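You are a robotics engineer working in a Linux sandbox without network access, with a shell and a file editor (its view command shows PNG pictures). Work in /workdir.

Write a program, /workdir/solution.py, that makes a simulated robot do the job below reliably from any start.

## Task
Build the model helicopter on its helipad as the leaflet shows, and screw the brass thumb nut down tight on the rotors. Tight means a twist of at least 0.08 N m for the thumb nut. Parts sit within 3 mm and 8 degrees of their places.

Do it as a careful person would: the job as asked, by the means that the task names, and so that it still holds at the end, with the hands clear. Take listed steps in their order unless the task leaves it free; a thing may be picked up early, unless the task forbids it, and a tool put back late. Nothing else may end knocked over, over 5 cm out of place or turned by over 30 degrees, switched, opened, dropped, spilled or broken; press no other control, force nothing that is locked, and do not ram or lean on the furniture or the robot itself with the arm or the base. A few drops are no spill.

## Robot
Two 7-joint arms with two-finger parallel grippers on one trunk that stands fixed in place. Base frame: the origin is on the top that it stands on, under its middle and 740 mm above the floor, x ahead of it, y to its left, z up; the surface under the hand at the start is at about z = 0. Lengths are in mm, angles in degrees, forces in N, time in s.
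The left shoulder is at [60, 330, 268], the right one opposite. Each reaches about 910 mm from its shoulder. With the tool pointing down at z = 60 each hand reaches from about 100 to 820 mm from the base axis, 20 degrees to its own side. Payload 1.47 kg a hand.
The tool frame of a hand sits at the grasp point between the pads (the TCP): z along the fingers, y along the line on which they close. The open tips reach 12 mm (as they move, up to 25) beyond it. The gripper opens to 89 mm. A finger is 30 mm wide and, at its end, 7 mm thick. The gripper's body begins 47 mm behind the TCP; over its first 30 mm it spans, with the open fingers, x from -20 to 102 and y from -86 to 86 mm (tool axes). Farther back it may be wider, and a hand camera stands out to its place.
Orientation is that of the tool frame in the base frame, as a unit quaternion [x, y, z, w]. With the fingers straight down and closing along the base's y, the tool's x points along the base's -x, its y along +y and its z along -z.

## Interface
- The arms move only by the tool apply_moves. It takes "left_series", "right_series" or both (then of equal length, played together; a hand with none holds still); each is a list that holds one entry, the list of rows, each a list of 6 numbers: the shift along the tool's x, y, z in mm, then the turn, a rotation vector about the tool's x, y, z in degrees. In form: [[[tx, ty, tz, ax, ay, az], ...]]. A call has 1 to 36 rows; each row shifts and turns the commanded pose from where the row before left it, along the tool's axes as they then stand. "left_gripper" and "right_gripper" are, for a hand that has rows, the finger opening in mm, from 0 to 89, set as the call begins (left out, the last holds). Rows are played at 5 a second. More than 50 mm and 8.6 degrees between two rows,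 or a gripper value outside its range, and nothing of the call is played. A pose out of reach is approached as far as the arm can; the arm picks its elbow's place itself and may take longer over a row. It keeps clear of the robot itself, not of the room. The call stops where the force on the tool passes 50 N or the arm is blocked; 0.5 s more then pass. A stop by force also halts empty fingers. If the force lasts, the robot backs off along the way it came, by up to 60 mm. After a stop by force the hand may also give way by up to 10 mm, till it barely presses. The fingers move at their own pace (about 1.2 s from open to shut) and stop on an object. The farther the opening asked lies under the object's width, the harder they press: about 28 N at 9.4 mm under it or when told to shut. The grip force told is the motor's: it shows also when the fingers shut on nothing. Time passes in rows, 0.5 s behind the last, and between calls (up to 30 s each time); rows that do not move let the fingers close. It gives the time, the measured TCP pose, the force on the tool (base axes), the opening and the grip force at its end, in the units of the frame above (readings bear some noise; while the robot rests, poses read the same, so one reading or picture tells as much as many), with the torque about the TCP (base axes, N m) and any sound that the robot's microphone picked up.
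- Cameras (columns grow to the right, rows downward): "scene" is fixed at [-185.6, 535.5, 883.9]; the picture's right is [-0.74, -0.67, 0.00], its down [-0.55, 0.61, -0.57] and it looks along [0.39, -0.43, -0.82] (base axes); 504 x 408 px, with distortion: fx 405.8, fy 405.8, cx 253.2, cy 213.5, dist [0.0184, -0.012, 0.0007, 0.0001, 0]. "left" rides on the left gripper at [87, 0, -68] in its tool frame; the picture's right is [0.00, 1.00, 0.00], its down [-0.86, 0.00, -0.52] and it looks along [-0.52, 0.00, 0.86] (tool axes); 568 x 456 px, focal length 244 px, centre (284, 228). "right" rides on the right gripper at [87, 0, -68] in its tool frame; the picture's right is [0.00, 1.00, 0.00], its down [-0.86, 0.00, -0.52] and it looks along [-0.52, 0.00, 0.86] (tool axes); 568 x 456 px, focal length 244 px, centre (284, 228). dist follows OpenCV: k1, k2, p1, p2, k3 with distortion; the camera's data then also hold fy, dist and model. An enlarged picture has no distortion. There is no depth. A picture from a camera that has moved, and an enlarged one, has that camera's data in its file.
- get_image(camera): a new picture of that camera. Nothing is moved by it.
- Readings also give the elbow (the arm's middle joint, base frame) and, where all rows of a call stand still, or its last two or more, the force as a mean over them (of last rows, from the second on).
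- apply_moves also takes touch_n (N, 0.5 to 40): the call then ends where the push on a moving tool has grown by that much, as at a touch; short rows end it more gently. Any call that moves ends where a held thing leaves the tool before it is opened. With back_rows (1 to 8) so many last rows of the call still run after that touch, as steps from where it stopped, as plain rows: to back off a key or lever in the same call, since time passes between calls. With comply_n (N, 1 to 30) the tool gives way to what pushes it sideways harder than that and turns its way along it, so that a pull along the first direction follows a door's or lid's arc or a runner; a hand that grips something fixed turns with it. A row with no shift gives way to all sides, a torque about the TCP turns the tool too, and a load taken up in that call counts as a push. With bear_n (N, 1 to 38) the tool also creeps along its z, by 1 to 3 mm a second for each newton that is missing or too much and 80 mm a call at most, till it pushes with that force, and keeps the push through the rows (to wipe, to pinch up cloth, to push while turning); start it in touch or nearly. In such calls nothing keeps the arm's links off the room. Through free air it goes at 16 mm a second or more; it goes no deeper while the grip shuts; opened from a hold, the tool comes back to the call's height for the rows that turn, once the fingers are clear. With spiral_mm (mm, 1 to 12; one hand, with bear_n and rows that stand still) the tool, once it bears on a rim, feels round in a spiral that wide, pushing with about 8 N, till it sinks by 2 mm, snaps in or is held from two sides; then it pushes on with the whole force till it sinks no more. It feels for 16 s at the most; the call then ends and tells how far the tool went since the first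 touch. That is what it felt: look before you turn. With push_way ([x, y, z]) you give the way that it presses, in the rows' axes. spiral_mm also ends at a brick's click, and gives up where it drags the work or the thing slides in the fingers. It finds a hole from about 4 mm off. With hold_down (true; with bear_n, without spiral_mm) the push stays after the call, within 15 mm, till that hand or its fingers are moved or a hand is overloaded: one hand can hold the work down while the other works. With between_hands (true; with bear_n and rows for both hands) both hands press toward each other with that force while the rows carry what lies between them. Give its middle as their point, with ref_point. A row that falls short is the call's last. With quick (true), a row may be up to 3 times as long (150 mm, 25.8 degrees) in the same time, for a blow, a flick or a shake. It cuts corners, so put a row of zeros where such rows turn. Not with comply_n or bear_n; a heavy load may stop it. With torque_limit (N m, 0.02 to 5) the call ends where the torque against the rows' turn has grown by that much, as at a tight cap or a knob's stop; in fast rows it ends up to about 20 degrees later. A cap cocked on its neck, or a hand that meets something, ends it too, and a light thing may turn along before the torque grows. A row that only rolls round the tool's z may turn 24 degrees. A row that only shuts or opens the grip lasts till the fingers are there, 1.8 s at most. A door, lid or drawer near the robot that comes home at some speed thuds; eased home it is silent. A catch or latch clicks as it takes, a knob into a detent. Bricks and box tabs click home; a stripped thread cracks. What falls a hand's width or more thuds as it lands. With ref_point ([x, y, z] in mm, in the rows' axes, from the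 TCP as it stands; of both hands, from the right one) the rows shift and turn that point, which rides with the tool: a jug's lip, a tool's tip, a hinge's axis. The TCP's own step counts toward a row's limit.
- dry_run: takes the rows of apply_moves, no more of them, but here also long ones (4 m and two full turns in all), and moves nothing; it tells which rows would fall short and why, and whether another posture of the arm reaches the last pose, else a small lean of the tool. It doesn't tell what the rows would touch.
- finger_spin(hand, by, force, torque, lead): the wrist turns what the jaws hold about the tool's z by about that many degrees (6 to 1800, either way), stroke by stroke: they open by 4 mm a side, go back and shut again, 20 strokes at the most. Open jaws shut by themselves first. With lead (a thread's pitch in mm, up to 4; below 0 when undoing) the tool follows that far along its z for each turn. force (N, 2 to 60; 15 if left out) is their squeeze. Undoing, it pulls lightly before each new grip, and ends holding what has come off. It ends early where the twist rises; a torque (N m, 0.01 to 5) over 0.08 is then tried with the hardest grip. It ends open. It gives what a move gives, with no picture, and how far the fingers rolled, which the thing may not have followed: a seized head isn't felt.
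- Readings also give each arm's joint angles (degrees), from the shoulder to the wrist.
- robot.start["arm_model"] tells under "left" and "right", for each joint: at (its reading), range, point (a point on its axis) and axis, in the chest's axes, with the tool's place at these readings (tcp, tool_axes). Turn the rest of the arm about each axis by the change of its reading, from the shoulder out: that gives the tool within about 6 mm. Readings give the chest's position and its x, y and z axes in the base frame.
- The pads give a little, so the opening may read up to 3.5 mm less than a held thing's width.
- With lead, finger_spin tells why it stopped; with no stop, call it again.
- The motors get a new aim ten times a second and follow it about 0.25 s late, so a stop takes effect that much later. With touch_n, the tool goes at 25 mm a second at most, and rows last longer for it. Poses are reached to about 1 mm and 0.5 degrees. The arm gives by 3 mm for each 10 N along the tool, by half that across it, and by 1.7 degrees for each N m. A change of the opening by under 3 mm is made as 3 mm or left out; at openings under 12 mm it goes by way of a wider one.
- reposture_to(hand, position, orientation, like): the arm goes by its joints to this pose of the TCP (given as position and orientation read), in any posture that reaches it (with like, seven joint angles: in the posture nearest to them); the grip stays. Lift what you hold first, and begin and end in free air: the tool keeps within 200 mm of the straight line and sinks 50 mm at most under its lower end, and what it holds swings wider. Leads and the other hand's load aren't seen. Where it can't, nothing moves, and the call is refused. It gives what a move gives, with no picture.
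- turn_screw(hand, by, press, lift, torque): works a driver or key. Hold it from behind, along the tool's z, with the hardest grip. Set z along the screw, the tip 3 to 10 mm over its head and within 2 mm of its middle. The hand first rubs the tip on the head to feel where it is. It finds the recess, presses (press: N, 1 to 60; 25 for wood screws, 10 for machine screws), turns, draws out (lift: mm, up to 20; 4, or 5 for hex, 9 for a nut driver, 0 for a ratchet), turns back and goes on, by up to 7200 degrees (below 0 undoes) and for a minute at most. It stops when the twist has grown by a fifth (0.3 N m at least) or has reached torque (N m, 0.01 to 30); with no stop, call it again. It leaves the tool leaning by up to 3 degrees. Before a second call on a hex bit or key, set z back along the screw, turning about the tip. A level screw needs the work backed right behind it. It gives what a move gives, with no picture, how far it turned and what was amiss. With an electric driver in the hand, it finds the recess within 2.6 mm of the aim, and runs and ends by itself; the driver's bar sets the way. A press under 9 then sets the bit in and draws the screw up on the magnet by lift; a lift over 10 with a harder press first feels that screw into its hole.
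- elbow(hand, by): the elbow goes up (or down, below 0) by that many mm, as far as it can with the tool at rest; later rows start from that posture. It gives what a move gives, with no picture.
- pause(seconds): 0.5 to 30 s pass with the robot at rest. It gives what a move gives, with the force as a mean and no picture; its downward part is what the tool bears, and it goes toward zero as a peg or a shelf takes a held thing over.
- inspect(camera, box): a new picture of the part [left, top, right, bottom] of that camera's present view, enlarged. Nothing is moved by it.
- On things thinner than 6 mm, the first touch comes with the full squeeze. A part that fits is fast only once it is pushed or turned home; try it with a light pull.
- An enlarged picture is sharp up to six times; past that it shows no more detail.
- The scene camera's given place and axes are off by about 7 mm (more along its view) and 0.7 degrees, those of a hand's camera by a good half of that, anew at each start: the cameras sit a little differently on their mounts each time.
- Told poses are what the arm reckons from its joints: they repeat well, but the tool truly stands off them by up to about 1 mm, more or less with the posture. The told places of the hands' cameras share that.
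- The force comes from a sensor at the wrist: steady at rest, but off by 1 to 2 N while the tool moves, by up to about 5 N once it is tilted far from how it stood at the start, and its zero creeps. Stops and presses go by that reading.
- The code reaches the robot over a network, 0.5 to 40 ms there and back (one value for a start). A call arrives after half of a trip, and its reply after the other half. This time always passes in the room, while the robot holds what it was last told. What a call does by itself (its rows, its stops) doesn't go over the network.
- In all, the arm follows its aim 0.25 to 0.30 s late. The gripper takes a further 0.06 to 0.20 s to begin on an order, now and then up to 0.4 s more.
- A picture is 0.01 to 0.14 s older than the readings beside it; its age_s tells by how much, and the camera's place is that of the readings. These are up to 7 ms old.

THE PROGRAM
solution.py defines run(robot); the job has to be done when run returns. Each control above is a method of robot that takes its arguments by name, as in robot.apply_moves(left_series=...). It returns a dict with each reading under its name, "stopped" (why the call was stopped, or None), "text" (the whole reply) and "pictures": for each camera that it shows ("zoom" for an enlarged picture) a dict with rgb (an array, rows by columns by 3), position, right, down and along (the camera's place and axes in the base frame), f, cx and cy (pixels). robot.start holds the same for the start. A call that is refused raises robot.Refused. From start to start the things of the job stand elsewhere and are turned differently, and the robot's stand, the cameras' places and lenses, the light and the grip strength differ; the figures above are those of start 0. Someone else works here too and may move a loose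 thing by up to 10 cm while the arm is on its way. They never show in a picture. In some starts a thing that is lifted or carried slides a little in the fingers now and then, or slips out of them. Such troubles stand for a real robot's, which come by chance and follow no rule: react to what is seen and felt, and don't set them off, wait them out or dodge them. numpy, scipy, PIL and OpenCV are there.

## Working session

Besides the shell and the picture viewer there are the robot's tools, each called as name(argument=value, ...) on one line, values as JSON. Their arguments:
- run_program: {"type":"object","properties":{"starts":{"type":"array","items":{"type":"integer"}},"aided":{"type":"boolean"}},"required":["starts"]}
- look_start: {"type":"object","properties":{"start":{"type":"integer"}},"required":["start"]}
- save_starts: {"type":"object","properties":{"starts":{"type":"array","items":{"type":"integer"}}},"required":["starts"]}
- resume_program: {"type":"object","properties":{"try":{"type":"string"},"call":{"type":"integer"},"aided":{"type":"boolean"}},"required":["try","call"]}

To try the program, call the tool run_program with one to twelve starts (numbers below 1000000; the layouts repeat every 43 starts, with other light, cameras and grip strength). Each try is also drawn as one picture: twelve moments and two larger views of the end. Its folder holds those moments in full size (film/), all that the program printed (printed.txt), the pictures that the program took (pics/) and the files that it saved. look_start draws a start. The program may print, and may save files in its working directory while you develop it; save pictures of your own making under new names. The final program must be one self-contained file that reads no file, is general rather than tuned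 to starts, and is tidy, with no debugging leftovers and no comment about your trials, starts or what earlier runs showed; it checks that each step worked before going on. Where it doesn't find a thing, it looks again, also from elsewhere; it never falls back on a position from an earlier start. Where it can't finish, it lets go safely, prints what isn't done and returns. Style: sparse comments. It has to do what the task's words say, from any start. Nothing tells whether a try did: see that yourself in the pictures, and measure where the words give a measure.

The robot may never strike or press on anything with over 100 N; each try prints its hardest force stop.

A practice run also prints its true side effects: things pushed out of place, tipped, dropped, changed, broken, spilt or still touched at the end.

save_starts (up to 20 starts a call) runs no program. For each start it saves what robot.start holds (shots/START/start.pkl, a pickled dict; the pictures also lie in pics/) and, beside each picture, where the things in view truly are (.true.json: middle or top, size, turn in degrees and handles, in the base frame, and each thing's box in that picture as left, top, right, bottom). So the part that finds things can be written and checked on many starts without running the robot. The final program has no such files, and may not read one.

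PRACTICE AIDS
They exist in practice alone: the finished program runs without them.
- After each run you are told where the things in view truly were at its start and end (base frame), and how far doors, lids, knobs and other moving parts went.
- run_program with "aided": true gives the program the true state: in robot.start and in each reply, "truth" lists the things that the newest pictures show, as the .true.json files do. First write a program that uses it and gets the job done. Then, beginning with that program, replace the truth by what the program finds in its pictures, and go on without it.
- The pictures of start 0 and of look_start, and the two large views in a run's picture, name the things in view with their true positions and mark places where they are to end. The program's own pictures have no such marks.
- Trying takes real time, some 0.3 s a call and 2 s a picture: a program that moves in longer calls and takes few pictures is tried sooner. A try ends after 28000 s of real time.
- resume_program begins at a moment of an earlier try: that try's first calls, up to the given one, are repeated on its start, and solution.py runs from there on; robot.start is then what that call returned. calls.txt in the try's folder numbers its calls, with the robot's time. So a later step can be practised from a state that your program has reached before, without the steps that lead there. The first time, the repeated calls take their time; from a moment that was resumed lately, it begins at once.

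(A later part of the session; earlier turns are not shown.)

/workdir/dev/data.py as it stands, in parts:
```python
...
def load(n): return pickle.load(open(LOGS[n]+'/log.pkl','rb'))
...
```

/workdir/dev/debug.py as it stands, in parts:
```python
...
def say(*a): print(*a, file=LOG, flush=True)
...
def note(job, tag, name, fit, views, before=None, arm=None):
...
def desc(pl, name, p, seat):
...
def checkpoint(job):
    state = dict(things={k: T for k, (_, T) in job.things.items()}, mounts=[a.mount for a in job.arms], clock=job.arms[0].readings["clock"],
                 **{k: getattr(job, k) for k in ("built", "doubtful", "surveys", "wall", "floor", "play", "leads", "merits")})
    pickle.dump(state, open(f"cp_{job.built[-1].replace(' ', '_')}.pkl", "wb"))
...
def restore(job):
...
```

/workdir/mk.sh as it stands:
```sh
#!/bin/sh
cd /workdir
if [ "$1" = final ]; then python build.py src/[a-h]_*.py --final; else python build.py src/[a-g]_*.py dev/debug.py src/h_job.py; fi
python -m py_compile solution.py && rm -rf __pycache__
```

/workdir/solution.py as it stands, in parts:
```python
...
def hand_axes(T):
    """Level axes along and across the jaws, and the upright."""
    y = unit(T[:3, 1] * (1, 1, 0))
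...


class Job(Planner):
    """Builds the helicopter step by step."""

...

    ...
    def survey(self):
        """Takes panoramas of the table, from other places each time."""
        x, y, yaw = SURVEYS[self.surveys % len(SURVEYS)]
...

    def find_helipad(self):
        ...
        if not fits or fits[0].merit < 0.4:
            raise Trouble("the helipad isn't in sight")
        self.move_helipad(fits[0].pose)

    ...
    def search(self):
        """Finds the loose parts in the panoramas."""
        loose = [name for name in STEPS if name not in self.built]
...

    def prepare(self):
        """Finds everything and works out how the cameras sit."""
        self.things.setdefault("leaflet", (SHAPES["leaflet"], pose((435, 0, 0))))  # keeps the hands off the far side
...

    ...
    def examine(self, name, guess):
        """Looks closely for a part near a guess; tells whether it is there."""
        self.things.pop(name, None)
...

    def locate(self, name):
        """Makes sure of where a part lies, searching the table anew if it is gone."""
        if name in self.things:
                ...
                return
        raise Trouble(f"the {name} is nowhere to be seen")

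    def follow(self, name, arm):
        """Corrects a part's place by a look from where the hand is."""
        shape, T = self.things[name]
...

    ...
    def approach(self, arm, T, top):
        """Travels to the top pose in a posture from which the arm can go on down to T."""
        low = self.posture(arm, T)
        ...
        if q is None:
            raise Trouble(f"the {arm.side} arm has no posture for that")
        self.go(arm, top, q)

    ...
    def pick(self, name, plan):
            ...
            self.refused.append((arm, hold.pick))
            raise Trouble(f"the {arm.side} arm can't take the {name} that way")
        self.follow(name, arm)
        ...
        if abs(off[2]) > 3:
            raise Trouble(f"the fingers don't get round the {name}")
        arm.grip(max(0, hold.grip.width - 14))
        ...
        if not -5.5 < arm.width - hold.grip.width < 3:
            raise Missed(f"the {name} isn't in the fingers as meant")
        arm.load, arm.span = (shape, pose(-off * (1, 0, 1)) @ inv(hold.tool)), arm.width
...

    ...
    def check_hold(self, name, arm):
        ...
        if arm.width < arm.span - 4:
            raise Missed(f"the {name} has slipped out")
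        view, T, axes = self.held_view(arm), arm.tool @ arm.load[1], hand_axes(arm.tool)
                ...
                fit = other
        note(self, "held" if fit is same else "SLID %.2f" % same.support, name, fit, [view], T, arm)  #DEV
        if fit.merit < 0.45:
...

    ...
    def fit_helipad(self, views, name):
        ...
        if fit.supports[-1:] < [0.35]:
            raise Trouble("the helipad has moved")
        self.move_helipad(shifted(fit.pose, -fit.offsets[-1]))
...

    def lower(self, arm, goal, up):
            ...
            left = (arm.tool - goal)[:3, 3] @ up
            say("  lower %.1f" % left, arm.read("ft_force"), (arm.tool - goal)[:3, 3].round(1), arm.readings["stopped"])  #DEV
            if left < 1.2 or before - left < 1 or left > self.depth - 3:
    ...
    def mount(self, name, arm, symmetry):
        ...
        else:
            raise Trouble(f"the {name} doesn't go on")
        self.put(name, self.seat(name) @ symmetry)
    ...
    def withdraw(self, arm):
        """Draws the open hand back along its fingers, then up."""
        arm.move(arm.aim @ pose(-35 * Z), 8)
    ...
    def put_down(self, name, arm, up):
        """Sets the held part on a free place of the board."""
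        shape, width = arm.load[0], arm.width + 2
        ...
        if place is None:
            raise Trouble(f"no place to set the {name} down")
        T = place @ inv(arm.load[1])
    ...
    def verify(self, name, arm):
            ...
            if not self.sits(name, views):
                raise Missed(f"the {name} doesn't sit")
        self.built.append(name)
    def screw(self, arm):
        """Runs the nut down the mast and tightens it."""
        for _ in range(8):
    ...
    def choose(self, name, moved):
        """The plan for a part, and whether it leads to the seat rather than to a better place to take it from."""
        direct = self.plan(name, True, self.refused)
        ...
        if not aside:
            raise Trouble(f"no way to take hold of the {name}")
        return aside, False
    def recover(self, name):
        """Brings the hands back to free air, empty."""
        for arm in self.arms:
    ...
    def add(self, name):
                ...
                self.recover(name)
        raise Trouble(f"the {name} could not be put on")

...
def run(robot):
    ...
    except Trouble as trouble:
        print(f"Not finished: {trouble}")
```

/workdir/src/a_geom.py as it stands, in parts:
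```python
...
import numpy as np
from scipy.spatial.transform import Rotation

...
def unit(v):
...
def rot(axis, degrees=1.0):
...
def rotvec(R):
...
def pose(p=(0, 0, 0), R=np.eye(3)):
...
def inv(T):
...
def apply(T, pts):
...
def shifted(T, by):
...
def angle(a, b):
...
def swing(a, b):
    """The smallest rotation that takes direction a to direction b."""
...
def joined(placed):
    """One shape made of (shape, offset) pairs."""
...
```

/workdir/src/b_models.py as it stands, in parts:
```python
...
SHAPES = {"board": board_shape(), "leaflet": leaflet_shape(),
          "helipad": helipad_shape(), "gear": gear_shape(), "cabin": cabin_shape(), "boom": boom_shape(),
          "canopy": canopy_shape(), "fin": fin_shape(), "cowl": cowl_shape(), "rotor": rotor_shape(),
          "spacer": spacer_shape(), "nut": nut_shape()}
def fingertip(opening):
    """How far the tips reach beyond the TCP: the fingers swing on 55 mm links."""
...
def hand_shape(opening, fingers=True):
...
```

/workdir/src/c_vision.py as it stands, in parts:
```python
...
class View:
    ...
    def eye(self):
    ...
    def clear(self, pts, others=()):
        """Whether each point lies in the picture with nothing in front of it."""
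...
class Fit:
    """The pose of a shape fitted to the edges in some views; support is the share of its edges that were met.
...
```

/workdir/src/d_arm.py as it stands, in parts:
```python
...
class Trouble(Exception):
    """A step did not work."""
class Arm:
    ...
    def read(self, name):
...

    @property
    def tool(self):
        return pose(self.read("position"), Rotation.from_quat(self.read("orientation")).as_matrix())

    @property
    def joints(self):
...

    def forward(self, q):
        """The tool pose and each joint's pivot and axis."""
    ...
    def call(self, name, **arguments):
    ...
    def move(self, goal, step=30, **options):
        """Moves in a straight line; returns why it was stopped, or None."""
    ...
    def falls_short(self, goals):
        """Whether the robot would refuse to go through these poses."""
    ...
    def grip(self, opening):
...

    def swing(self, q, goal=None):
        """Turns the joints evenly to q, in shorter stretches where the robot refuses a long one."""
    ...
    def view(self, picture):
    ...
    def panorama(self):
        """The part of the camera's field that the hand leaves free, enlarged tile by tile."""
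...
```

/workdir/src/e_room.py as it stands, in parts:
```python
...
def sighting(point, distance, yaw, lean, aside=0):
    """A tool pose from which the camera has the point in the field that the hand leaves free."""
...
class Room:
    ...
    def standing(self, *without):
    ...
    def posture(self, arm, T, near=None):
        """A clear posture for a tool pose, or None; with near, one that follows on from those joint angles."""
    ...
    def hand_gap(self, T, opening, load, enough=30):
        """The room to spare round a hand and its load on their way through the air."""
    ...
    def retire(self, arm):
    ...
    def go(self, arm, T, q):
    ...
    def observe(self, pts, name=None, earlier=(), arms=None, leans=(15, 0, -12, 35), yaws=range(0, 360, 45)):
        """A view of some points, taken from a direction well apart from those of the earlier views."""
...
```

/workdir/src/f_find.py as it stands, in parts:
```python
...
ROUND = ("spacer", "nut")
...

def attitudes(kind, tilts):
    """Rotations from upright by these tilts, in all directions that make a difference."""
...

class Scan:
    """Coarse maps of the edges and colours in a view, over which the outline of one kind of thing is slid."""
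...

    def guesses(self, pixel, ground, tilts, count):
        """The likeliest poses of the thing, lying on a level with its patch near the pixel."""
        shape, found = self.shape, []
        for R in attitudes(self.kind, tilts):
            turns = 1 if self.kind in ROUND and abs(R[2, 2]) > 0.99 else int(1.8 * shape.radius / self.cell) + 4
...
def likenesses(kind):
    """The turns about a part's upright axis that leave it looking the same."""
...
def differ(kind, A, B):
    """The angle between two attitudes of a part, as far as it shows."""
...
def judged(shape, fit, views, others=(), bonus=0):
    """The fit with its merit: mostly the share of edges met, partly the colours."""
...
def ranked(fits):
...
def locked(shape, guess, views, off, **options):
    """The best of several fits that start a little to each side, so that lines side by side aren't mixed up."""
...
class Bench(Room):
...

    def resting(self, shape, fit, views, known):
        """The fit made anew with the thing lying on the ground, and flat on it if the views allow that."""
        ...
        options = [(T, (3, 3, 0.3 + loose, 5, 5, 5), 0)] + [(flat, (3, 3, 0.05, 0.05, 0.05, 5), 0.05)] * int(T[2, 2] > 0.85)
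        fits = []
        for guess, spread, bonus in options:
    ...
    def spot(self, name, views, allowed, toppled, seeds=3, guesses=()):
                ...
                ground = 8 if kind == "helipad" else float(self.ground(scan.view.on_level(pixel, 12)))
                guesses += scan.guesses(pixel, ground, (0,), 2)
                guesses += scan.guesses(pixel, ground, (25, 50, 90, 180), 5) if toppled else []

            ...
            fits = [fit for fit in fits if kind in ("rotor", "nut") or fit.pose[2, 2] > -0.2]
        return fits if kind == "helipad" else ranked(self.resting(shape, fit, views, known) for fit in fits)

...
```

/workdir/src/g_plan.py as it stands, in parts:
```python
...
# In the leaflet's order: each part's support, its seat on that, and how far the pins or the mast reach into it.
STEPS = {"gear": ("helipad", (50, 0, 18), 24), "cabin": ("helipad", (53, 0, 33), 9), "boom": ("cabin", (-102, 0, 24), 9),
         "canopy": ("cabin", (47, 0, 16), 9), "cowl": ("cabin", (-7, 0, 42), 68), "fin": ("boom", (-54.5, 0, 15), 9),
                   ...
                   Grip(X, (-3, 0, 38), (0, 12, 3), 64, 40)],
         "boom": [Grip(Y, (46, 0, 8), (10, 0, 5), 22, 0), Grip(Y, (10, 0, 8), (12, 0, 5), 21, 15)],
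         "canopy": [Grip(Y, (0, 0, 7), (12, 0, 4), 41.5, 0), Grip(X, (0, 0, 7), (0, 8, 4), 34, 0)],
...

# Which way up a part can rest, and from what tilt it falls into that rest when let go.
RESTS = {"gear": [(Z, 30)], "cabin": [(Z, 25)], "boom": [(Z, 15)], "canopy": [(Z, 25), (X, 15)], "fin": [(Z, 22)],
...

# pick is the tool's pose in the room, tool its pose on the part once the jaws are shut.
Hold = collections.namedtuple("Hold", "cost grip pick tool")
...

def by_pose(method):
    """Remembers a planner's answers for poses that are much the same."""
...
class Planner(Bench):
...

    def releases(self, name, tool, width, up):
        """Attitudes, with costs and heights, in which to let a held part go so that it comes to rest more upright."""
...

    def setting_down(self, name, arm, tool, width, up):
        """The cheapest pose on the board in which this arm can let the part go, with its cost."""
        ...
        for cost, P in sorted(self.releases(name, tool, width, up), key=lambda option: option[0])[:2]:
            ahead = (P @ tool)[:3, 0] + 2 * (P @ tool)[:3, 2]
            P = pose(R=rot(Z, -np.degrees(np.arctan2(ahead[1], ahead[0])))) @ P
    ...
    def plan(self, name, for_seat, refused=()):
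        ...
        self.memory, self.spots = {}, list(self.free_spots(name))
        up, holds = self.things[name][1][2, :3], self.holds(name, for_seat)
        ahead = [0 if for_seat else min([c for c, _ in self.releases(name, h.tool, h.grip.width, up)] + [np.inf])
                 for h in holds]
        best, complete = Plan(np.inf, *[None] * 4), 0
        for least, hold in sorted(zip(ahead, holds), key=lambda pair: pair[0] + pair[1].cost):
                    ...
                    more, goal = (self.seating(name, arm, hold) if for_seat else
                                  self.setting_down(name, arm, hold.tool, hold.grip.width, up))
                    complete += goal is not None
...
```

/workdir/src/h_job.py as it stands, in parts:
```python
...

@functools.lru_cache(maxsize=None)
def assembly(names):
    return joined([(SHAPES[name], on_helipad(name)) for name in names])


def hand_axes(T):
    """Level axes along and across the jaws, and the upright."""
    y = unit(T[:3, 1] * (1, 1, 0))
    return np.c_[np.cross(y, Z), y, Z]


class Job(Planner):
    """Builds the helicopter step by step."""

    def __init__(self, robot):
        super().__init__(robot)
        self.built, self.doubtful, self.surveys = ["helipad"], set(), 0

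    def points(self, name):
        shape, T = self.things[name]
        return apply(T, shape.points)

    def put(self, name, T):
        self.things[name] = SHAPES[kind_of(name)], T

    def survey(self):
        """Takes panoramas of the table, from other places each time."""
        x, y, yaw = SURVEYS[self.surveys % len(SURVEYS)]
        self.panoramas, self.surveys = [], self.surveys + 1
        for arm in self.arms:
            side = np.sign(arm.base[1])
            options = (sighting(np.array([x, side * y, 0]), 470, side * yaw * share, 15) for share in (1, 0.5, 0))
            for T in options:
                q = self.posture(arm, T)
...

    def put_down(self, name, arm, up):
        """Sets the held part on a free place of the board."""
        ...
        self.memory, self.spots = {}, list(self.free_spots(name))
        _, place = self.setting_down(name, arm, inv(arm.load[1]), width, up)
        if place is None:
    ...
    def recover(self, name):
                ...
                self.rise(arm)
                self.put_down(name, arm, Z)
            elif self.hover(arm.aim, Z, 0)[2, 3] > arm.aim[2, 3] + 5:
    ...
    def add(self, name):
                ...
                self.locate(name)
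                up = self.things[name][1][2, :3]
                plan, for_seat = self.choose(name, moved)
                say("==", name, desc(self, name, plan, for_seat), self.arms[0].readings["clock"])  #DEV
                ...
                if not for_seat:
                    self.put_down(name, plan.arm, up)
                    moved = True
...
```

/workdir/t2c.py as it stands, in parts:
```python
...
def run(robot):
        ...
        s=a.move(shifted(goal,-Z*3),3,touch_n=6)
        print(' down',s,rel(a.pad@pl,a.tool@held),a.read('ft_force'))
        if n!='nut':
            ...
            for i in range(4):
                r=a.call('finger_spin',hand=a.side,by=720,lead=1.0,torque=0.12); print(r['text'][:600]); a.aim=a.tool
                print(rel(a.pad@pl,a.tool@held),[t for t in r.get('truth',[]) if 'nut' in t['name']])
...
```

View /workdir/tmp/a.png

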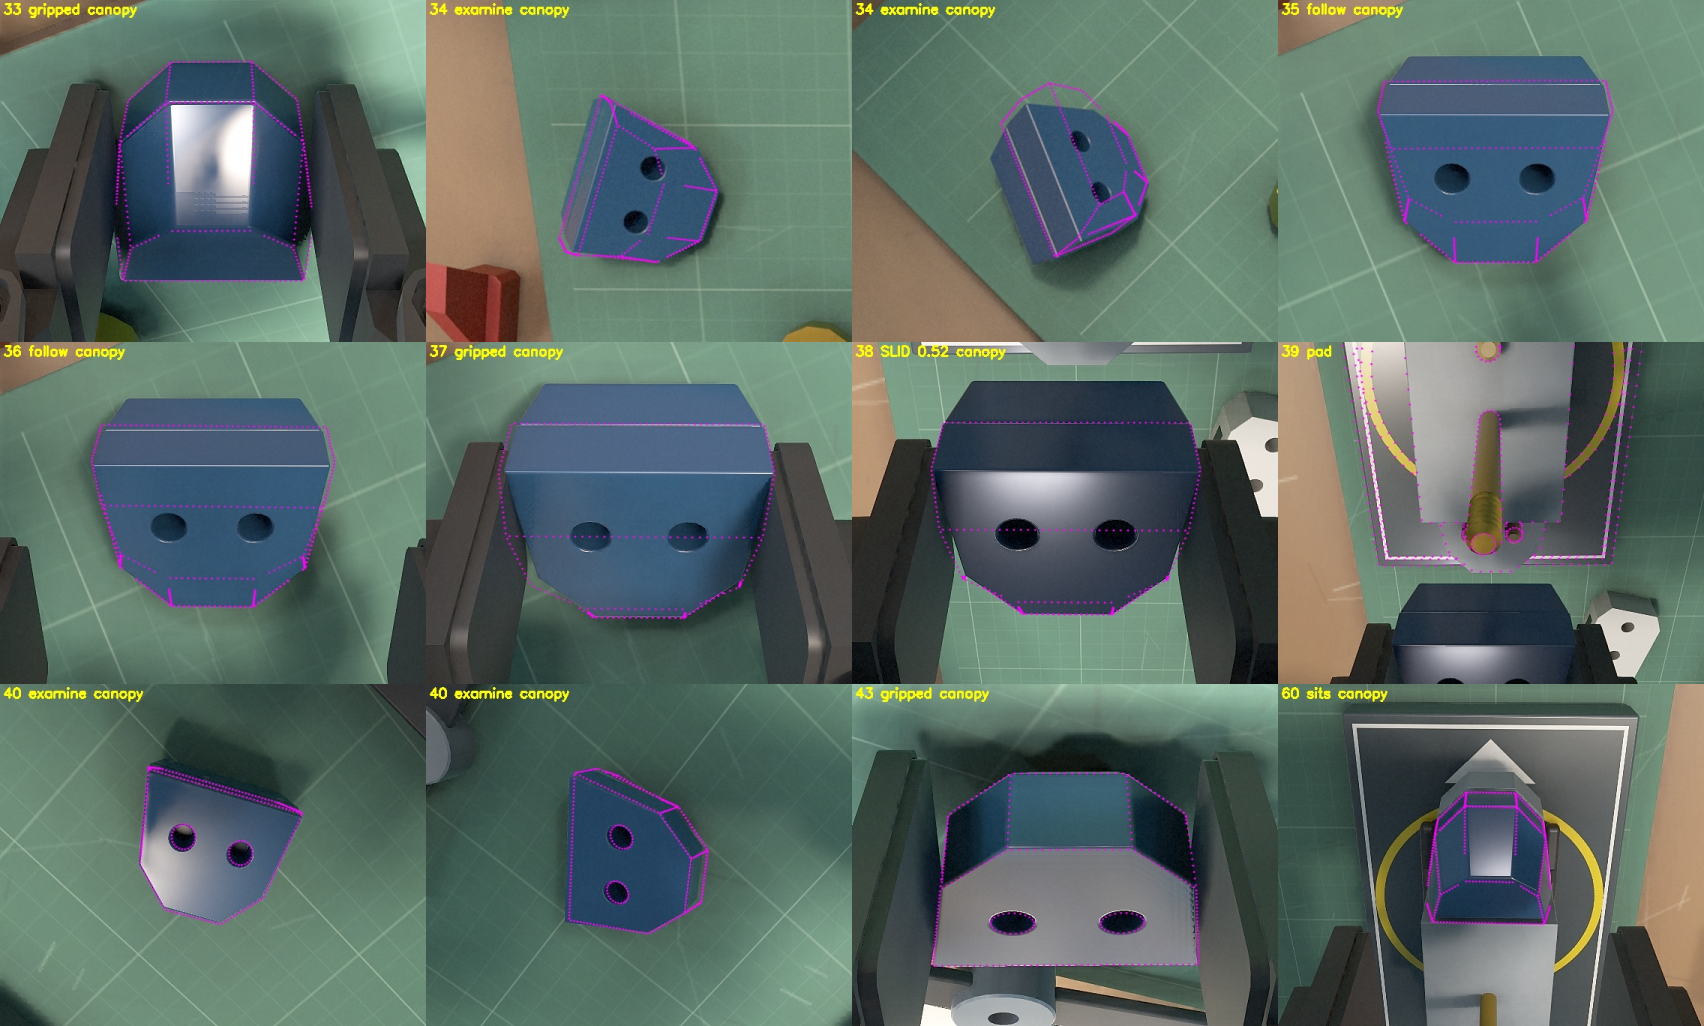

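```bash
cd /workdir && cat > dev/sub.py <<'E'
def sub(f,a,b):
    f='/workdir/src/'+f; s=open(f).read(); assert s.count(a)==1,(f,s.count(a),a); open(f,'w').write(s.replace(a,b))
def between(f,a,b,new):
    f='/workdir/src/'+f; s=open(f).read(); assert s.count(a)==1,(f,s.count(a),a); i=s.index(a); j=s.index(b,i+1) if b else len(s); open(f,'w').write(s[:i]+new+s[j:])
E
python - <<'E'
import sys; sys.path.insert(0,'dev')
from sub import *
sub('a_geom.py',"from scipy.spatial.transform","from scipy.spatial import ConvexHull\nfrom scipy.spatial.transform")
between('f_find.py','def attitudes(kind, tilts):','class Scan:','''@functools.lru_cache(maxsize=None)
class Balance:
    """For directions of a part that may point up: which rest it falls into, and how surely."""

    def __init__(self, kind):
        shape = SHAPES[kind]
        centre = np.average([s.points.mean(0) for s in shape.solids], 0, [ConvexHull(s.points).volume for s in shape.solids])
        planes = ConvexHull(shape.points - centre).equations
        turn, z = np.arange(900) * np.pi * (3 - 5 ** 0.5), np.linspace(-0.999, 0.999, 900)
        ups = np.c_[np.sqrt(1 - z ** 2) * np.cos(turn), np.sqrt(1 - z ** 2) * np.sin(turn), z]
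        rests = ups
        for _ in range(12):
            rests = -planes[np.argmax(rests @ planes[:, :3].T / planes[:, 3], 1), :3]
        self.stable = unit(np.unique(rests.round(3), axis=0))
        self.ups, rests = np.vstack([self.stable, ups]), np.vstack([self.stable, rests])
        self.fall, self.tilt = (np.degrees(np.arccos(np.clip(c, -1, 1))) for c in (np.sum(self.ups * rests, 1), rests[:, 2]))
        nearest_worse = np.where(self.tilt > self.tilt[:, None] + 20, self.ups @ self.ups.T, -1).max(1)
        self.margin, self.depth = np.degrees(np.arccos(nearest_worse)), -np.min(shape.points @ self.ups.T, 0)


def attitudes(kind, toppled):
    """How a thing may lie, apart from turns about the vertical."""
    if not toppled:
        return [np.eye(3)]
    ways = (0,) if kind in ROUND else (0, 180) if kind == "rotor" else range(0, 360, 45)
    ups, found = [rot(rot(Z, way) @ X, tilt) @ Z for tilt in (25, 50) for way in ways], [Z]
    for up in [*Balance(kind).stable, *ups]:
        if all(angle(up, S[:3, :3] @ other) > 12 for other in found for S in likenesses(kind)):
            found.append(up)
    return [swing(up, Z) for up in found[1:]]


''')
sub('f_find.py','def guesses(self, pixel, ground, tilts, count):','def guesses(self, pixel, ground, toppled, count):')
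sub('f_find.py','for R in attitudes(self.kind, tilts):','for R in attitudes(self.kind, toppled):')
sub('f_find.py','scan.guesses(pixel, ground, (0,), 2)','scan.guesses(pixel, ground, False, 2)')
sub('f_find.py','scan.guesses(pixel, ground, (25, 50, 90, 180), 5)','scan.guesses(pixel, ground, True, 6)')
between('f_find.py','    def resting(self','        fits = []','''    def resting(self, kind, fit, views, known):
        """The fit made anew with the thing lying on the ground, and flat on it if the views allow that."""
        shape, T, loose = SHAPES[kind], fit.pose, 0.02 if len(views) == 1 or self.play > 1 else 1.0
        middle = apply(T, shape.middle)
        ray = middle - min(views, key=lambda view: -view.clear(apply(T, shape.probes)).sum()).eye
        up = T[:3, :3] @ (Z if T[2, 2] > 0.85 else max(Balance(kind).stable, key=lambda up: up @ T[2, :3]))
        flat = pose(middle - swing(up, Z) @ middle, swing(up, Z)) @ T
        options = [(T, (3, 3, 0.3 + loose, 5, 5, 5), 0)] + [(flat, (3, 3, 0.05, 0.05, 0.05, 5), 0.05)] * int(up[2] > 0.85)
''')
sub('f_find.py','self.resting(shape, fit, views, known)','self.resting(kind, fit, views, known)')

between('g_plan.py','# Which way up a part can rest','# pick is the tool','')
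between('g_plan.py','    def releases(self','    def setting_down','''    def releases(self, name, tool, width):
        """The costs of letting a held part go in each attitude, and the heights at which to do it."""
        balance = Balance(kind_of(name))
        lean = np.degrees(np.arccos(np.clip(balance.ups @ -tool[:3, 2], -1, 1)))
        drop = np.maximum(0, 1.5 - np.min(apply(tool, hand_corners(round(width))) @ balance.ups.T, 0) - balance.depth)
        cost = 0.008 * lean ** 2 + 0.4 * balance.fall + 4 * drop + 4 * np.maximum(0, 13 - balance.margin)
        cost += 1.5 * balance.tilt + 60 * (balance.tilt > 10)
        return np.where((lean < 76) & (drop < 20), cost, np.inf), balance.depth + drop

''')
between('g_plan.py','    def setting_down','            ahead = (P @ tool)','''    def setting_down(self, name, arm, tool, width):
        """The cheapest pose on the board in which this arm can let the part go, with its cost."""
        shape, others, best = SHAPES[kind_of(name)], self.hindrances(name), (np.inf, None)
        costs, heights = self.releases(name, tool, width)
        for k in np.argsort(costs)[:2]:
            cost, P = costs[k], pose(Z * heights[k], swing(Balance(kind_of(name)).ups[k], Z))
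''')
sub('g_plan.py','''        up, holds = self.things[name][1][2, :3], self.holds(name, for_seat)
        ahead = [0 if for_seat else min([c for c, _ in self.releases(name, h.tool, h.grip.width, up)] + [np.inf])
                 for h in holds]
''','''        holds = self.holds(name, for_seat)
        ahead = [0 if for_seat else self.releases(name, hold.tool, hold.grip.width)[0].min() for hold in holds]
''')
sub('g_plan.py','hold.tool, hold.grip.width, up))','hold.tool, hold.grip.width))')
sub('g_plan.py','''def by_pose(method):''','''@functools.lru_cache(maxsize=None)
def hand_corners(width):
    """The outermost points of the hand while it lets go of something."""
    pts = np.vstack([hand_shape(width + more).points for more in (0, 12)])
    return pts[ConvexHull(pts).vertices]


def by_pose(method):''')
sub('g_plan.py','''Grip(Y, (10, 0, 8), (12, 0, 5), 21, 15)],''','''Grip(Y, (10, 0, 8), (12, 0, 5), 21, 15),
                  Grip(Z, (8, 0, 7.5), (12, 8, 0), 15, 20), Grip(Z, (-27, 17, 11), (8, 6, 0), 3, 40),
                  Grip(Z, (-27, -17, 11), (8, 6, 0), 3, 40)],''')
sub('h_job.py','def put_down(self, name, arm, up):','def put_down(self, name, arm):')
sub('h_job.py','inv(arm.load[1]), width, up)','inv(arm.load[1]), width)')
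sub('h_job.py','self.put_down(name, arm, Z)','self.put_down(name, arm)')
sub('h_job.py','self.put_down(name, plan.arm, up)','self.put_down(name, plan.arm)')
sub('h_job.py','''                up = self.things[name][1][2, :3]
''','')
E
cat > tmp/rest1.py <<'E'
import sys; sys.path.insert(0,'/workdir/dev'); sys.path.insert(0,'/workdir/tmp')
from plan1 import *
def fall(kind,u):
    b=Balance(kind); k=np.argmax(b.ups@u); c=[s for s in b.stable if abs(angle(s,Z)-b.tilt[k])<.3]; return min(c,key=lambda s:abs(angle(s,u)-b.fall[k]))
rng=np.random.default_rng(int(sys.argv[1]))
for name in sys.argv[2:]:
    kind=kind_of(name); b=Balance(kind); sh=SHAPES[kind]; done=[Z]
    for u in b.stable:
        if any(angle(u*(1,s,1),S[:3,:3]@o)<12 for o in done for S in likenesses(kind) for s in (1,-1)): continue
        done.append(u); share=np.mean([(abs(t-angle(u,Z))<1) for t in b.tilt])
        pl=state(1)
        for k in STEPS:
            if k==name: break
            pl.things[k]=pl.things[k][0],pl.seat(k)
            if k=='cabin': pl.floor=62
        spot=list(pl.free_spots(name))[rng.integers(3)]; R=rot(Z,rng.uniform(0,360))@swing(u,Z); out=[]; t=time.time()
        for step in range(5):
            pl.things[name]=sh,pose(spot*(1,1,0)-(R@sh.middle)*(1,1,0)+Z*(8-np.min(sh.points@R[2])),R)
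            if R[2,2]>.5 and pl.plan(name,True): out.append('OK'); break
            p=pl.plan(name,False)
            if not p: out.append('NONE'); break
            v=fall(kind,p.goal[2,:3]); T=p.goal@p.hold.tool
            out.append(f"c{p.cost:.0f} w{p.hold.grip.width:.0f} {angle(p.hold.pick[:3,2],-Z):.0f}>{angle(T[:3,2],-Z):.0f} f{angle(v,p.goal[2,:3]):.0f} d{pl.clearance(sh,p.goal):.0f} ->{angle(v,Z):.0f}")
            R=swing(p.goal[:3,:3]@v,Z)@p.goal[:3,:3]; spot=apply(p.goal,sh.middle)
        print(name,u.round(1),'%.0f'%angle(u,Z),'p%.2f'%share,' | '.join(out),'t%.0f'%(time.time()-t),flush=True)
E
export OMP_NUM_THREADS=1 OPENBLAS_NUM_THREADS=1
(python tmp/rest1.py 0 gear cabin boom rotor spacer > tmp/o1 2>&1 &) ; python tmp/rest1.py 0 canopy cowl fin nut > tmp/o2 2>&1; sleep 45; cat tmp/o1 tmp/o2
```

```text
gear [ 0.  0. -1.] 180 p0.60 c145 w6 40>71 f70 d-0 ->0 | OK t2
cabin [-0.8 -0.  -0.6] 125 p0.05 c57 w44 35>31 f59 d-0 ->0 | OK t1
cabin [-0. -1. -0.] 90 p0.69 c106 w64 40>26 f25 d-0 ->0 | OK t1
cabin [ 0.8 -0.1 -0.6] 125 p0.05 c56 w44 36>34 f56 d0 ->0 | OK t1
cabin [1. 0. 0.] 90 p0.69 c36 w44 10>24 f56 d-0 ->0 | OK t1
boom [-1.  0.  0.] 90 p0.13 c64 w21 50>24 f16 d-0 ->0 | OK t2
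boom [-0.2 -1.   0. ] 90 p0.13 c59 w15 9>22 f69 d0 ->0 | OK t1
boom [-0.1  0.  -1. ] 175 p0.40 c134 w21 35>71 f70 d-0 ->0 | OK t4
boom [ 1. -0. -0.] 90 p0.13 c34 w22 10>24 f56 d0 ->0 | OK t1
rotor [-1. -0. -0.] 90 p0.35 c33 w22 30>27 f33 d-0 ->0 | OK t1
rotor [-0. -1. -0.] 90 p0.35 c60 w14 3>50 f42 d-0 ->0 | OK t3
rotor [ 0.  0. -1.] 180 p0.35 c111 w22 30>74 f76 d0 ->0 | OK t0
spacer [-1.  -0.1  0. ] 90 p0.58 c41 w16 12>36 f44 d1 ->0 | OK t1
spacer [-0.  0. -1.] 180 p0.21 c268 w16 0>64 f27 d0 ->90 | c41 w16 12>36 f44 d1 ->0 | OK t2
canopy [-1.  0.  0.] 90 p0.35 c51 w42 20>26 f44 d-0 ->0 | OK t1
canopy [-0.7 -0.7 -0. ] 90 p0.35 c122 w34 32>43 f47 d0 ->0 | OK t3
canopy [-0.6 -0.  -0.8] 146 p0.41 c109 w42 36>66 f44 d0 ->0 | OK t6
canopy [-0.1 -1.  -0. ] 90 p0.35 c39 w34 13>33 f47 d-0 ->0 | OK t1
canopy [1. 0. 0.] 90 p0.35 c43 w42 20>23 f47 d0 ->0 | OK t0
cowl [-1.  0.  0.] 90 p0.34 c41 w34 30>27 f33 d0 ->0 | OK t0
cowl [ 0. -1.  0.] 90 p0.34 c42 w52 10>24 f56 d0 ->0 | OK t1
cowl [ 0.  0. -1.] 180 p0.33 c291 w34 20>61 f9 d-0 ->90 | c44 w34 30>23 f37 d0 ->0 | OK t14
cowl [ 1. -0. -0.] 90 p0.34 c41 w34 30>23 f37 d-0 ->0 | OK t1
fin [-0.7 -0.  -0.7] 134 p0.12 c133 w14 14>66 f54 d0 ->0 | OK t9
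fin [ 0.  -1.  -0.2] 101 p0.69 c135 w30 11>71 f20 d-0 ->0 | OK t5
fin [1.  0.  0.2] 80 p0.07 c45 w14 30>21 f29 d0 ->0 | OK t1
nut [-1.  -0.1  0. ] 90 p0.34 c40 w26 12>28 f52 d0 ->0 | OK t3
nut [ 0. -0. -1.] 180 p0.31 c205 w26 40>74 f66 d15 ->0 | OK t7
```

```bash
cd /workdir && python - <<'E'
import sys; sys.path.insert(0,'dev')
from sub import *
sub('g_plan.py','0.008 * lean ** 2 + 0.4 * balance.fall + 4 * drop','0.008 * (lean ** 2 + balance.fall ** 2) + 0.3 * balance.fall + 4 * drop')
sub('g_plan.py','"gear": ("helipad", (50, 0, 18), 24)','"gear": ("helipad", (50, 0, 18), 17)')
E
cat > src/h_job.py <<'E'
from g_plan import *

RIGID = ("helipad", "gear", "cabin", "canopy", "cowl")
SURVEYS = ((320, 170, 0), (270, 280, 50), (330, 90, -45))
CALIBRATION = (((180,), (0,)), ((45, 90), (30,)), ((270, 315), (30,)), ((135, 225), (-15,)))
# Shifts along and across the hand that are tried when a part doesn't start on its pins.
PROBES = ((0, 0), (0, 0), (1.5, 0), (-1.5, 0), (0, 1.3), (0, -1.3), (3, 0), (-3, 0))
# Shifts and turns that are tried when it catches on its way down.
NUDGES = ((0, 0, 0), (0, 0, 0), (0.9, 0, 0), (-0.9, 0, 0), (0, 0.8, 0), (0, -0.8, 0), (0, 0, 3), (0, 0, -3))
TWIST, PITCH, NUT_HOME = 0.12, 1.0, 98


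def on_helipad(name):
    return np.zeros(3) if name == "helipad" else on_helipad(STEPS[name][0]) + STEPS[name][1]


@functools.lru_cache(maxsize=None)
def assembly(names):
    return joined([(SHAPES[name], on_helipad(name)) for name in names])


def hand_axes(T):
    """Level axes along and across the jaws, and the upright."""
    y = unit(T[:3, 1] * (1, 1, 0))
    return np.c_[np.cross(y, Z), y, Z]


def turned(T, pivot, R):
    return pose(pivot - R @ pivot, R) @ T


class Job(Planner):
    """Builds the helicopter step by step."""

    def __init__(self, robot):
        super().__init__(robot)
        self.built, self.doubtful, self.surveys, self.anchor = ["helipad"], set(), 0, None

    def points(self, name):
        shape, T = self.things[name]
        return apply(T, shape.points)

    def put(self, name, T):
        self.things[name] = SHAPES[kind_of(name)], T

    def survey(self):
        """Takes panoramas of the table, from other places each time."""
        x, y, yaw = SURVEYS[self.surveys % len(SURVEYS)]
        self.panoramas, self.surveys = [], self.surveys + 1
        for arm in self.arms:
            side = np.sign(arm.base[1])
            for T in (sighting(np.array([x, side * y, 0]), 470, side * yaw * share, 15) for share in (1, 0.5, 0)):
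                q = self.posture(arm, T)
                if q is not None and self.hand_gap(T, 89, None) > 15:
                    self.go(arm, T, q)
                    arm.grip(89)
                    self.panoramas.append(arm.panorama())
                    break

    def search(self):
        """Finds the loose parts in the panoramas."""
        loose = [name for name in STEPS if name not in self.built]
        self.find_parts(loose)
        self.doubtful = {name for name in loose if self.merits.get(name, 0) < 0.95}

    def find_helipad(self):
        aboard = {name: self.things.pop(name) for name in self.built[1:]}
        fits = self.spot("helipad", self.panoramas, self.on_table, False)
        self.things.update(aboard)
        if not fits or fits[0].merit < 0.4:
            raise Trouble("the helipad isn't in sight")
        self.move_helipad(fits[0].pose)

    def move_helipad(self, T):
        for name in self.built[1:]:
            self.put(name, T @ inv(self.things["helipad"][1]) @ self.things[name][1])
        self.put("helipad", T)

    def prepare(self):
        """Finds everything and works out how the cameras sit."""
        self.things.setdefault("leaflet", (SHAPES["leaflet"], pose((435, 0, 0))))  # keeps the hands off the far side
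        self.survey()
        self.find_room()
        self.find_helipad()
        for arm in self.arms[::-1]:
            views = []
            for yaws, leans in CALIBRATION:
                with contextlib.suppress(Trouble):
                    views.append(self.observe(self.points("helipad"), "helipad", (), [arm], leans, yaws))
            self.calibrate(arm, views)
        for view in self.panoramas:
            view.camera = view.told @ min(self.arms, key=lambda arm: abs(arm.base[1] - view.eye[1])).mount
        self.play, self.anchor = 0.5, self.things["helipad"][1]
        self.find_room()
        self.search()
        say({k: round(float(v), 2) for k, v in self.merits.items()}, self.anchor[:3, 3], self.anchor[2, :3] * 57.3)  #DEV

    def close_views(self, pts, name):
        views = [self.observe(pts, name)]
        with contextlib.suppress(Trouble):
            views.append(self.observe(pts, name, views))
        return views

    def examine(self, name, guess):
        """Looks closely for a part near a guess; tells whether it is there."""
        self.things.pop(name, None)
        views = self.close_views(apply(guess, SHAPES[kind_of(name)].points), name)
        fit = self.measure(name, views, guess)
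        note(self, "examine", name, (self.last[name] or [None])[0], views)  #DEV
        if fit:
            self.put(name, fit.pose)
            self.doubtful.discard(name)
        return fit is not None

    def locate(self, name):
        """Makes sure of where a part lies, searching the table anew if it is gone."""
        if name in self.things:
            T = self.things[name][1]
            if name not in self.doubtful and T[2, 2] > 0.9999 or self.examine(name, T):
                return
        for _ in SURVEYS:
            self.survey()
            self.search()
            leads = [self.things[name][1]] if name in self.things else []
            for T in self.leads[name]:
                if all(np.linalg.norm((T - other)[:3, 3]) > 40 for other in leads):
                    leads.append(T)
            if any(self.examine(name, T) for T in leads[:3]):
                return
        raise Trouble(f"the {name} is nowhere to be seen")

    def follow(self, name, arm):
        """Corrects a part's place by a look from where the hand is."""
        shape, T = self.things[name]
        view, others = arm.look(self.points(name)), self.standing(name, "board")
        fit = ranked(judged(shape, Fit(shape, T, [view], reaches, (4, 4, 0.02, 0.02, 0.02, 5), others=others), [view], others)
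                     for reaches in ((6, 4, 2.5, 1.5, 1), (3, 2, 1.5, 1)))[0]
        note(self, "follow", name, fit, [view], T)  #DEV
        if fit.seen > 10:
            if fit.merit < 0.6:
                raise Trouble(f"the {name} isn't where it was")
            self.put(name, fit.pose @ pose(R=rot(Z, -rotvec(inv(T) @ fit.pose)[2] * (name in ROUND))))

    def guarded(self, arm, T, step=10):
        """Moves to a pose, ready to stop at a touch; returns what the arm falls short by."""
        stopped = arm.move(T, step, touch_n=5)
        error = T[:3, 3] - arm.tool[:3, 3]
        if stopped or np.linalg.norm(error) > 3.5:
            raise Trouble(f"the {arm.side} hand was held up: {stopped or 'out of reach'}")
        return error

    def approach(self, arm, T, top):
        """Travels to the top pose in a posture from which the arm can go on down to T."""
        low = self.posture(arm, T)
        q = self.posture(arm, top) if low is None else self.posture(arm, top, low)
        if q is None:
            raise Trouble(f"the {arm.side} arm has no posture for that")
        self.go(arm, top, q)

    def pick(self, name, plan):
        arm, hold, shape = plan.arm, plan.hold, self.things[name][0]
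        on_part = inv(self.things[name][1]) @ hold.pick
        self.approach(arm, hold.pick, self.hover(hold.pick, -hold.pick[:3, 2], 50))
        arm.grip(plan.opening)
        if arm.falls_short([hold.pick @ pose(-50 * Z), hold.pick]):
            self.refused.append((arm, hold.pick))
            raise Trouble(f"the {arm.side} arm can't take the {name} that way")
        self.follow(name, arm)
        in_hand = apply(inv(on_part), shape.probes)
        between = in_hand[np.all(np.abs(in_hand[:, :2]) < (22, plan.opening / 2 + 14), 1)]
        for back in (50, np.clip(fingertip(plan.opening) - between[:, 2].min() + 5, 10, 30)):
            self.guarded(arm, self.things[name][1] @ on_part @ pose(-back * Z))
        self.follow(name, arm)
        T = self.things[name][1] @ on_part
        arm.move(shifted(T, self.guarded(arm, T @ pose(-6 * Z))), 3, touch_n=3)
        off = apply(inv(T), arm.tool[:3, 3])
        if abs(off[2]) > 3:
            raise Trouble(f"the fingers don't get round the {name}")
        arm.grip(max(0, hold.grip.width - 14))
        say("grip", name, off.round(1), arm.width, hold.grip.width)  #DEV
        if not -min(5.5, 0.7 * hold.grip.width) < arm.width - hold.grip.width < 3:
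            raise Trouble(f"the {name} isn't in the fingers as meant")
        arm.load, arm.span = (shape, pose(-off * (1, 0, 1)) @ inv(hold.tool)), arm.width
        del self.things[name]
        fit = self.held_fit(arm, self.held_view(arm), arm.tool @ arm.load[1], (2, 0.7, 0.25, 1, 0.7, 4), (4, 3, 2, 1.2, 0.8))
        note(self, "gripped", name, fit, [fit.edges[0].view], arm.tool @ arm.load[1], arm)  #DEV
        arm.load = shape, inv(arm.tool) @ fit.pose
        self.rise(name, arm)

    def rise(self, name, arm):
        if arm.move(self.hover(arm.aim, Z, 5, arm.load), 15) or not arm.holding:
            raise Trouble(f"the {name} didn't come up with the hand")

    def held_view(self, arm):
        pts = apply(arm.load[1], arm.load[0].probes)
        return arm.look(apply(arm.tool, pts[np.linalg.norm(pts - 20 * Z, axis=1) < 55]), 12)

    def held_fit(self, arm, view, guess, spread, reaches):
        shape, grasp = arm.load[0], apply(inv(arm.load[1]), 20 * Z)
        fit = judged(shape, Fit(shape, guess, [view], reaches, spread, hand_axes(arm.tool), pivot=grasp), [view])
        if shape in (SHAPES[kind] for kind in ROUND):
            fit.pose = fit.pose @ pose(R=rot(Z, -rotvec(inv(guess) @ fit.pose)[2]))
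        return fit

    def check_hold(self, name, arm):
        """Looks how the part sits in the fingers, in which it may have slid."""
        if not arm.holding:
            raise Trouble(f"the {name} has slipped out")
        view, T, axes = self.held_view(arm), arm.tool @ arm.load[1], hand_axes(arm.tool)
        fit = same = self.held_fit(arm, view, T, (1, 0.5, 0.1, 0.3, 0.3, 1), (1.5, 1, 0.8))
        for along, down, turn in ((0, 0, 0), (0, 4, 0), (0, 9, 0), (4, 2, 0), (-4, 2, 0), (0, 2, 12), (0, 2, -12)):
            guess = shifted(turned(T, apply(arm.tool, 20 * Z), rot(axes[:, 1], turn)), axes @ (along, 0, -down))
            other = self.held_fit(arm, view, guess, (4, 0.7, 4, 1, 8, 2), (4, 3, 2, 1.2, 0.8, 0.8))
            if other.support > max(fit.support, same.support + 0.07):
                fit = other
        note(self, "held" if fit is same else "SLID %.2f" % same.support, name, fit, [view], T, arm)  #DEV
        if fit.support < 0.5:
            raise Trouble(f"the {name} isn't seen in the fingers as it should be")
        arm.load = arm.load[0], inv(arm.tool) @ fit.pose

    def model_view(self, name, arm):
        ring = self.seat(name)[:3, 3] + np.array([X, -X, Y, -Y]) * 100
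        view = arm.look(np.vstack([ring + Z * STEPS[name][2], ring * (1, 1, 0) + 26 * Z]), 0)
        if arm.load:
            view.blockers.append((arm.load[0], arm.tool @ arm.load[1]))
        return view

    def fit_helipad(self, name, views):
        """Corrects the model's place, as the last of the views has it."""
        rigid = tuple(part for part in self.built if part in RIGID)
        shape, T, others = assembly(rigid), self.things["helipad"][1], self.standing("board", *rigid)
        pivot = on_helipad(name) * (1, 1, 0)
        level = turned(T, apply(T, pivot), swing(T[:3, 2], self.anchor[:3, 2]))
        level = shifted(level, Z * (apply(self.anchor, pivot) - apply(T, pivot))[2])
        options = dict(others=others, pivot=pivot)
        fit = Fit(shape, level, views, (2.5, 1.5, 1, 0.8), (5, 5, 0.6, 0.25, 0.25, 3), **options)
        if min(fit.supports, default=0) < 0.6:
            other = locked(shape, T, views[-1:], 4, spread=(10, 10, 2, 1.5, 1.5, 5), **options)
            if other.support > 0.1 + max(fit.supports[-1:], default=0):
                fit, self.anchor = other, other.pose
                del views[:-1]
        note(self, "pad", shape, fit, views[-1:], T)  #DEV
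        if fit.supports[-1:] < [0.35]:
            self.doubtful.add("helipad")
            raise Trouble("the helipad has moved")
        self.move_helipad(shifted(fit.pose, -fit.offsets[-1]))
        if STEPS[name][0] == "boom":
            shape, T = self.things["boom"]
            fit = Fit(shape, T, views[-1:], (4, 2.5, 1.5, 1, 0.8), (0.4, 0.4, 0.1, 0.3, 0.3, 3),
                      others=self.standing("board", "boom"), pivot=np.array([50, 0, 0]))
            note(self, "boom", "boom", fit, views[-1:], T)  #DEV
            self.put("boom", fit.pose)

    def lower(self, name, arm, goal):
        """Feels its way down to a goal from just over the pins; tells whether the part went home."""
        def height():
            return (arm.tool - goal)[:3, 3] @ seat[:3, 2]

        seat, depth = self.seat(name), STEPS[name][2]
        for along, across, turn in NUDGES:
            T = shifted(turned(goal, seat[:3, 3], rot(seat[:3, 2], turn)), hand_axes(goal) @ (along, across, 0))
            if along or across or turn:
                arm.move(shifted(T, seat[:3, 2] * (height() + 1)), 2)
            arm.move(shifted(T, seat[:3, 2] * -5), 3, touch_n=6)
            say("  lower %.1f" % height(), arm.read("ft_force"), (arm.tool - goal)[:2, 3].round(1), (arm.readings["stopped"] or "no stop")[:16])  #DEV
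            if not arm.holding:
                raise Trouble(f"the {name} has slipped out")
            if height() < 1.8:
                return True
            if height() > depth - 2.5:
                break
        arm.move(shifted(goal, seat[:3, 2] * (depth + 4)), 5)
        return False

    def mount(self, name, arm, symmetry):
        """Sets the held part on its pins or on the mast, and lets go."""
        def goal():
            return self.seat(name) @ symmetry @ inv(arm.load[1])

        def look():
            self.check_hold(name, arm)
            views.append(self.model_view(name, arm))
            self.fit_helipad(name, views)

        depth, up, views = STEPS[name][2], self.seat(name)[:3, 2], []
        self.approach(arm, goal(), self.hover(goal(), up, depth + 50, arm.load))
        look()
        for attempt, (along, across) in enumerate(PROBES):
            if attempt < 2:
                self.guarded(arm, shifted(goal(), up * (depth + 8)))
                look()
            T = shifted(goal(), hand_axes(arm.tool) @ (along, across, 0))
            error = self.guarded(arm, shifted(T, up * (depth + 3)))
            say(" try", attempt, error.round(1))  #DEV
            if self.lower(name, arm, shifted(T, 0.5 * error * (1, 1, 0))):
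                self.put(name, self.seat(name) @ symmetry)
                arm.release(10)
                return
        raise Trouble(f"the {name} doesn't go on")

    def withdraw(self, arm):
        """Draws the open hand back along its fingers, then up."""
        arm.move(arm.aim @ pose(-35 * Z), 8)
        arm.move(self.hover(arm.aim, Z, 35), 20)

    def put_down(self, name, arm):
        """Sets the held part on a free place of the board."""
        self.memory, self.spots = {}, list(self.free_spots(name))
        _, place = self.setting_down(name, arm, inv(arm.load[1]), arm.width)
        if place is None:
            raise Trouble(f"no place to set the {name} down")
        T = place @ inv(arm.load[1])
        self.approach(arm, T, self.hover(T, Z, 30, arm.load))
        self.guarded(arm, shifted(T, Z * 25))
        arm.move(shifted(T, -Z * 5), 3, touch_n=3)
        arm.move(shifted(arm.aim, Z * 0.7))
        self.put(name, arm.tool @ arm.load[1])
        self.doubtful.add(name)
        arm.release(12)
        self.withdraw(arm)

    def sits(self, name, views):
        """Whether the views show the part down on its seat."""
        shape, T = self.things[name]
        self.fit_helipad(name, views)
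        T = self.seat(name) @ pose(R=rot(Z, rotvec(inv(self.seat(name)) @ T)[2]))
        others = self.standing(name, "board")
        fits = [Fit(shape, T @ pose(Z * high), views, (2.5, 1.5, 1, 0.8), (0.3, 0.3, 0.5, 0.7, 0.7, 4), others=others,
                    pivot=np.zeros(3)) for high in (0, 4.5, 9)]
        off = inv(T) @ fits[0].pose
        note(self, "sits %.2f %.2f" % (fits[1].support, fits[2].support), name, fits[0], views, T)  #DEV
        self.put(name, T @ pose(R=rot(Z, rotvec(off)[2])))
        return (fits[0].support > max(0.4, fits[1].support, fits[2].support) and np.linalg.norm(off[:3, 3]) < 2.5
                and differ(kind_of(name), T, fits[0].pose) < 5)

    def verify(self, name, arm):
        if not (self.sits(name, [self.model_view(name, arm)]) or self.sits(name, self.close_views(self.points(name), name))):
            raise Trouble(f"the {name} doesn't sit")

    def screw(self, arm):
        """Runs the nut down the mast and tightens it."""
        rolled = 0
        for _ in range(8):
            seat = self.seat("nut")
            sunk = min(rolled / 360 * PITCH, STEPS["nut"][1][2] - NUT_HOME)
            R = swing(arm.tool[:3, 2], -seat[:3, 2]) @ arm.tool[:3, :3]
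            self.guarded(arm, pose(apply(seat, Z * (4.5 - sunk + fingertip(26))), R), 3)
            reply = arm.call("finger_spin", hand=arm.side, by=720, lead=PITCH, torque=TWIST)
            arm.aim = arm.tool
            say({k: v for k, v in reply.items() if k[:4] not in ("left", "righ", "text", "ches", "trut")}, (inv(seat) @ arm.tool)[:3, 3].round(1))  #DEV
            rolled += abs(reply["fingers rolled"])
            if reply["stopped"]:
                say(reply["text"][-900:])  #DEV
                break

    def choose(self, name, moved):
        """The plan for a part, and whether it leads to the seat rather than to a better place to take it from."""
        direct = self.plan(name, True, self.refused)
        if direct and (moved or direct.cost < 75):
            return direct, True
        aside = self.plan(name, False, self.refused)
        if direct and not (aside and aside.cost + 40 < direct.cost):
            return direct, True
        if not aside:
            raise Trouble(f"no way to take hold of the {name}")
        return aside, False

    def recover(self, name):
        """Brings the hands back to free air, empty."""
        self.doubtful.add(name)
        for arm in self.arms:
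            arm.aim = arm.tool
            if arm.holding:
                self.rise(name, arm)
                self.put_down(name, arm)
            elif arm.load:
                below = (arm.tool @ arm.load[1])[:3, 3]
                self.put(name, pose((*below[:2], self.ground(below)), (arm.tool @ arm.load[1])[:3, :3]))
                arm.load = None
            if self.hover(arm.aim, Z, 0)[2, 3] > arm.aim[2, 3] + 5 or self.hand_gap(arm.tool, arm.width, None) < 10:
                arm.release(8)
                self.withdraw(arm)
        if "helipad" in self.doubtful:
            self.survey()
            self.find_helipad()
            self.search()

    def add(self, name):
        moved, troubled, self.refused = False, False, []
        for _ in range(12):
            try:
                if troubled:
                    self.recover(name)
                troubled = False
                self.locate(name)
                plan, for_seat = self.choose(name, moved)
                say("==", name, desc(self, name, plan, for_seat), self.arms[0].readings["clock"])  #DEV
                self.pick(name, plan)
                if not for_seat:
                    self.put_down(name, plan.arm)
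                    moved = True
                    continue
                self.mount(name, plan.arm, plan.goal)
                if name == "nut":
                    self.screw(plan.arm)
                self.withdraw(plan.arm)
                if name != "nut":
                    self.verify(name, plan.arm)
                self.built.append(name)
                return
            except Trouble as trouble:
                print(f"{str(trouble)[:110]}; trying again")
                say("!!", trouble)  #DEV
                troubled = True
        raise Trouble(f"the {name} could not be put on")

    def run(self):
        if not restore(self): self.prepare(); checkpoint(self)  #DEV
        for name in STEPS:
            if name in self.built: continue  #DEV
            self.add(name)
            if name == "cabin":
                self.floor = 62
            checkpoint(self)  #DEV
        for arm in self.arms:
            self.retire(arm)


def run(robot):
    job = Job(robot)
    try:
        job.run()
    except Trouble as trouble:
        print(f"Not finished: {trouble}")
E
python - <<'E'
import sys; sys.path.insert(0,'dev')
from sub import *
sub('d_arm.py','''    def forward(self, q):''','''    @property
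    def holding(self):
        return self.load is not None and self.width > self.span - min(4, self.span / 2)

    def forward(self, q):''')
sub('d_arm.py','''    def swing(self, q, goal=None):''','''    def release(self, by):
        self.load = None
        self.grip(self.width + by)

    def swing(self, q, goal=None):''')
E
sed -i 's/"play", "leads", "merits")/"play", "leads", "merits", "anchor")/' dev/debug.py
./mk.sh
```

```text
(no output)
```

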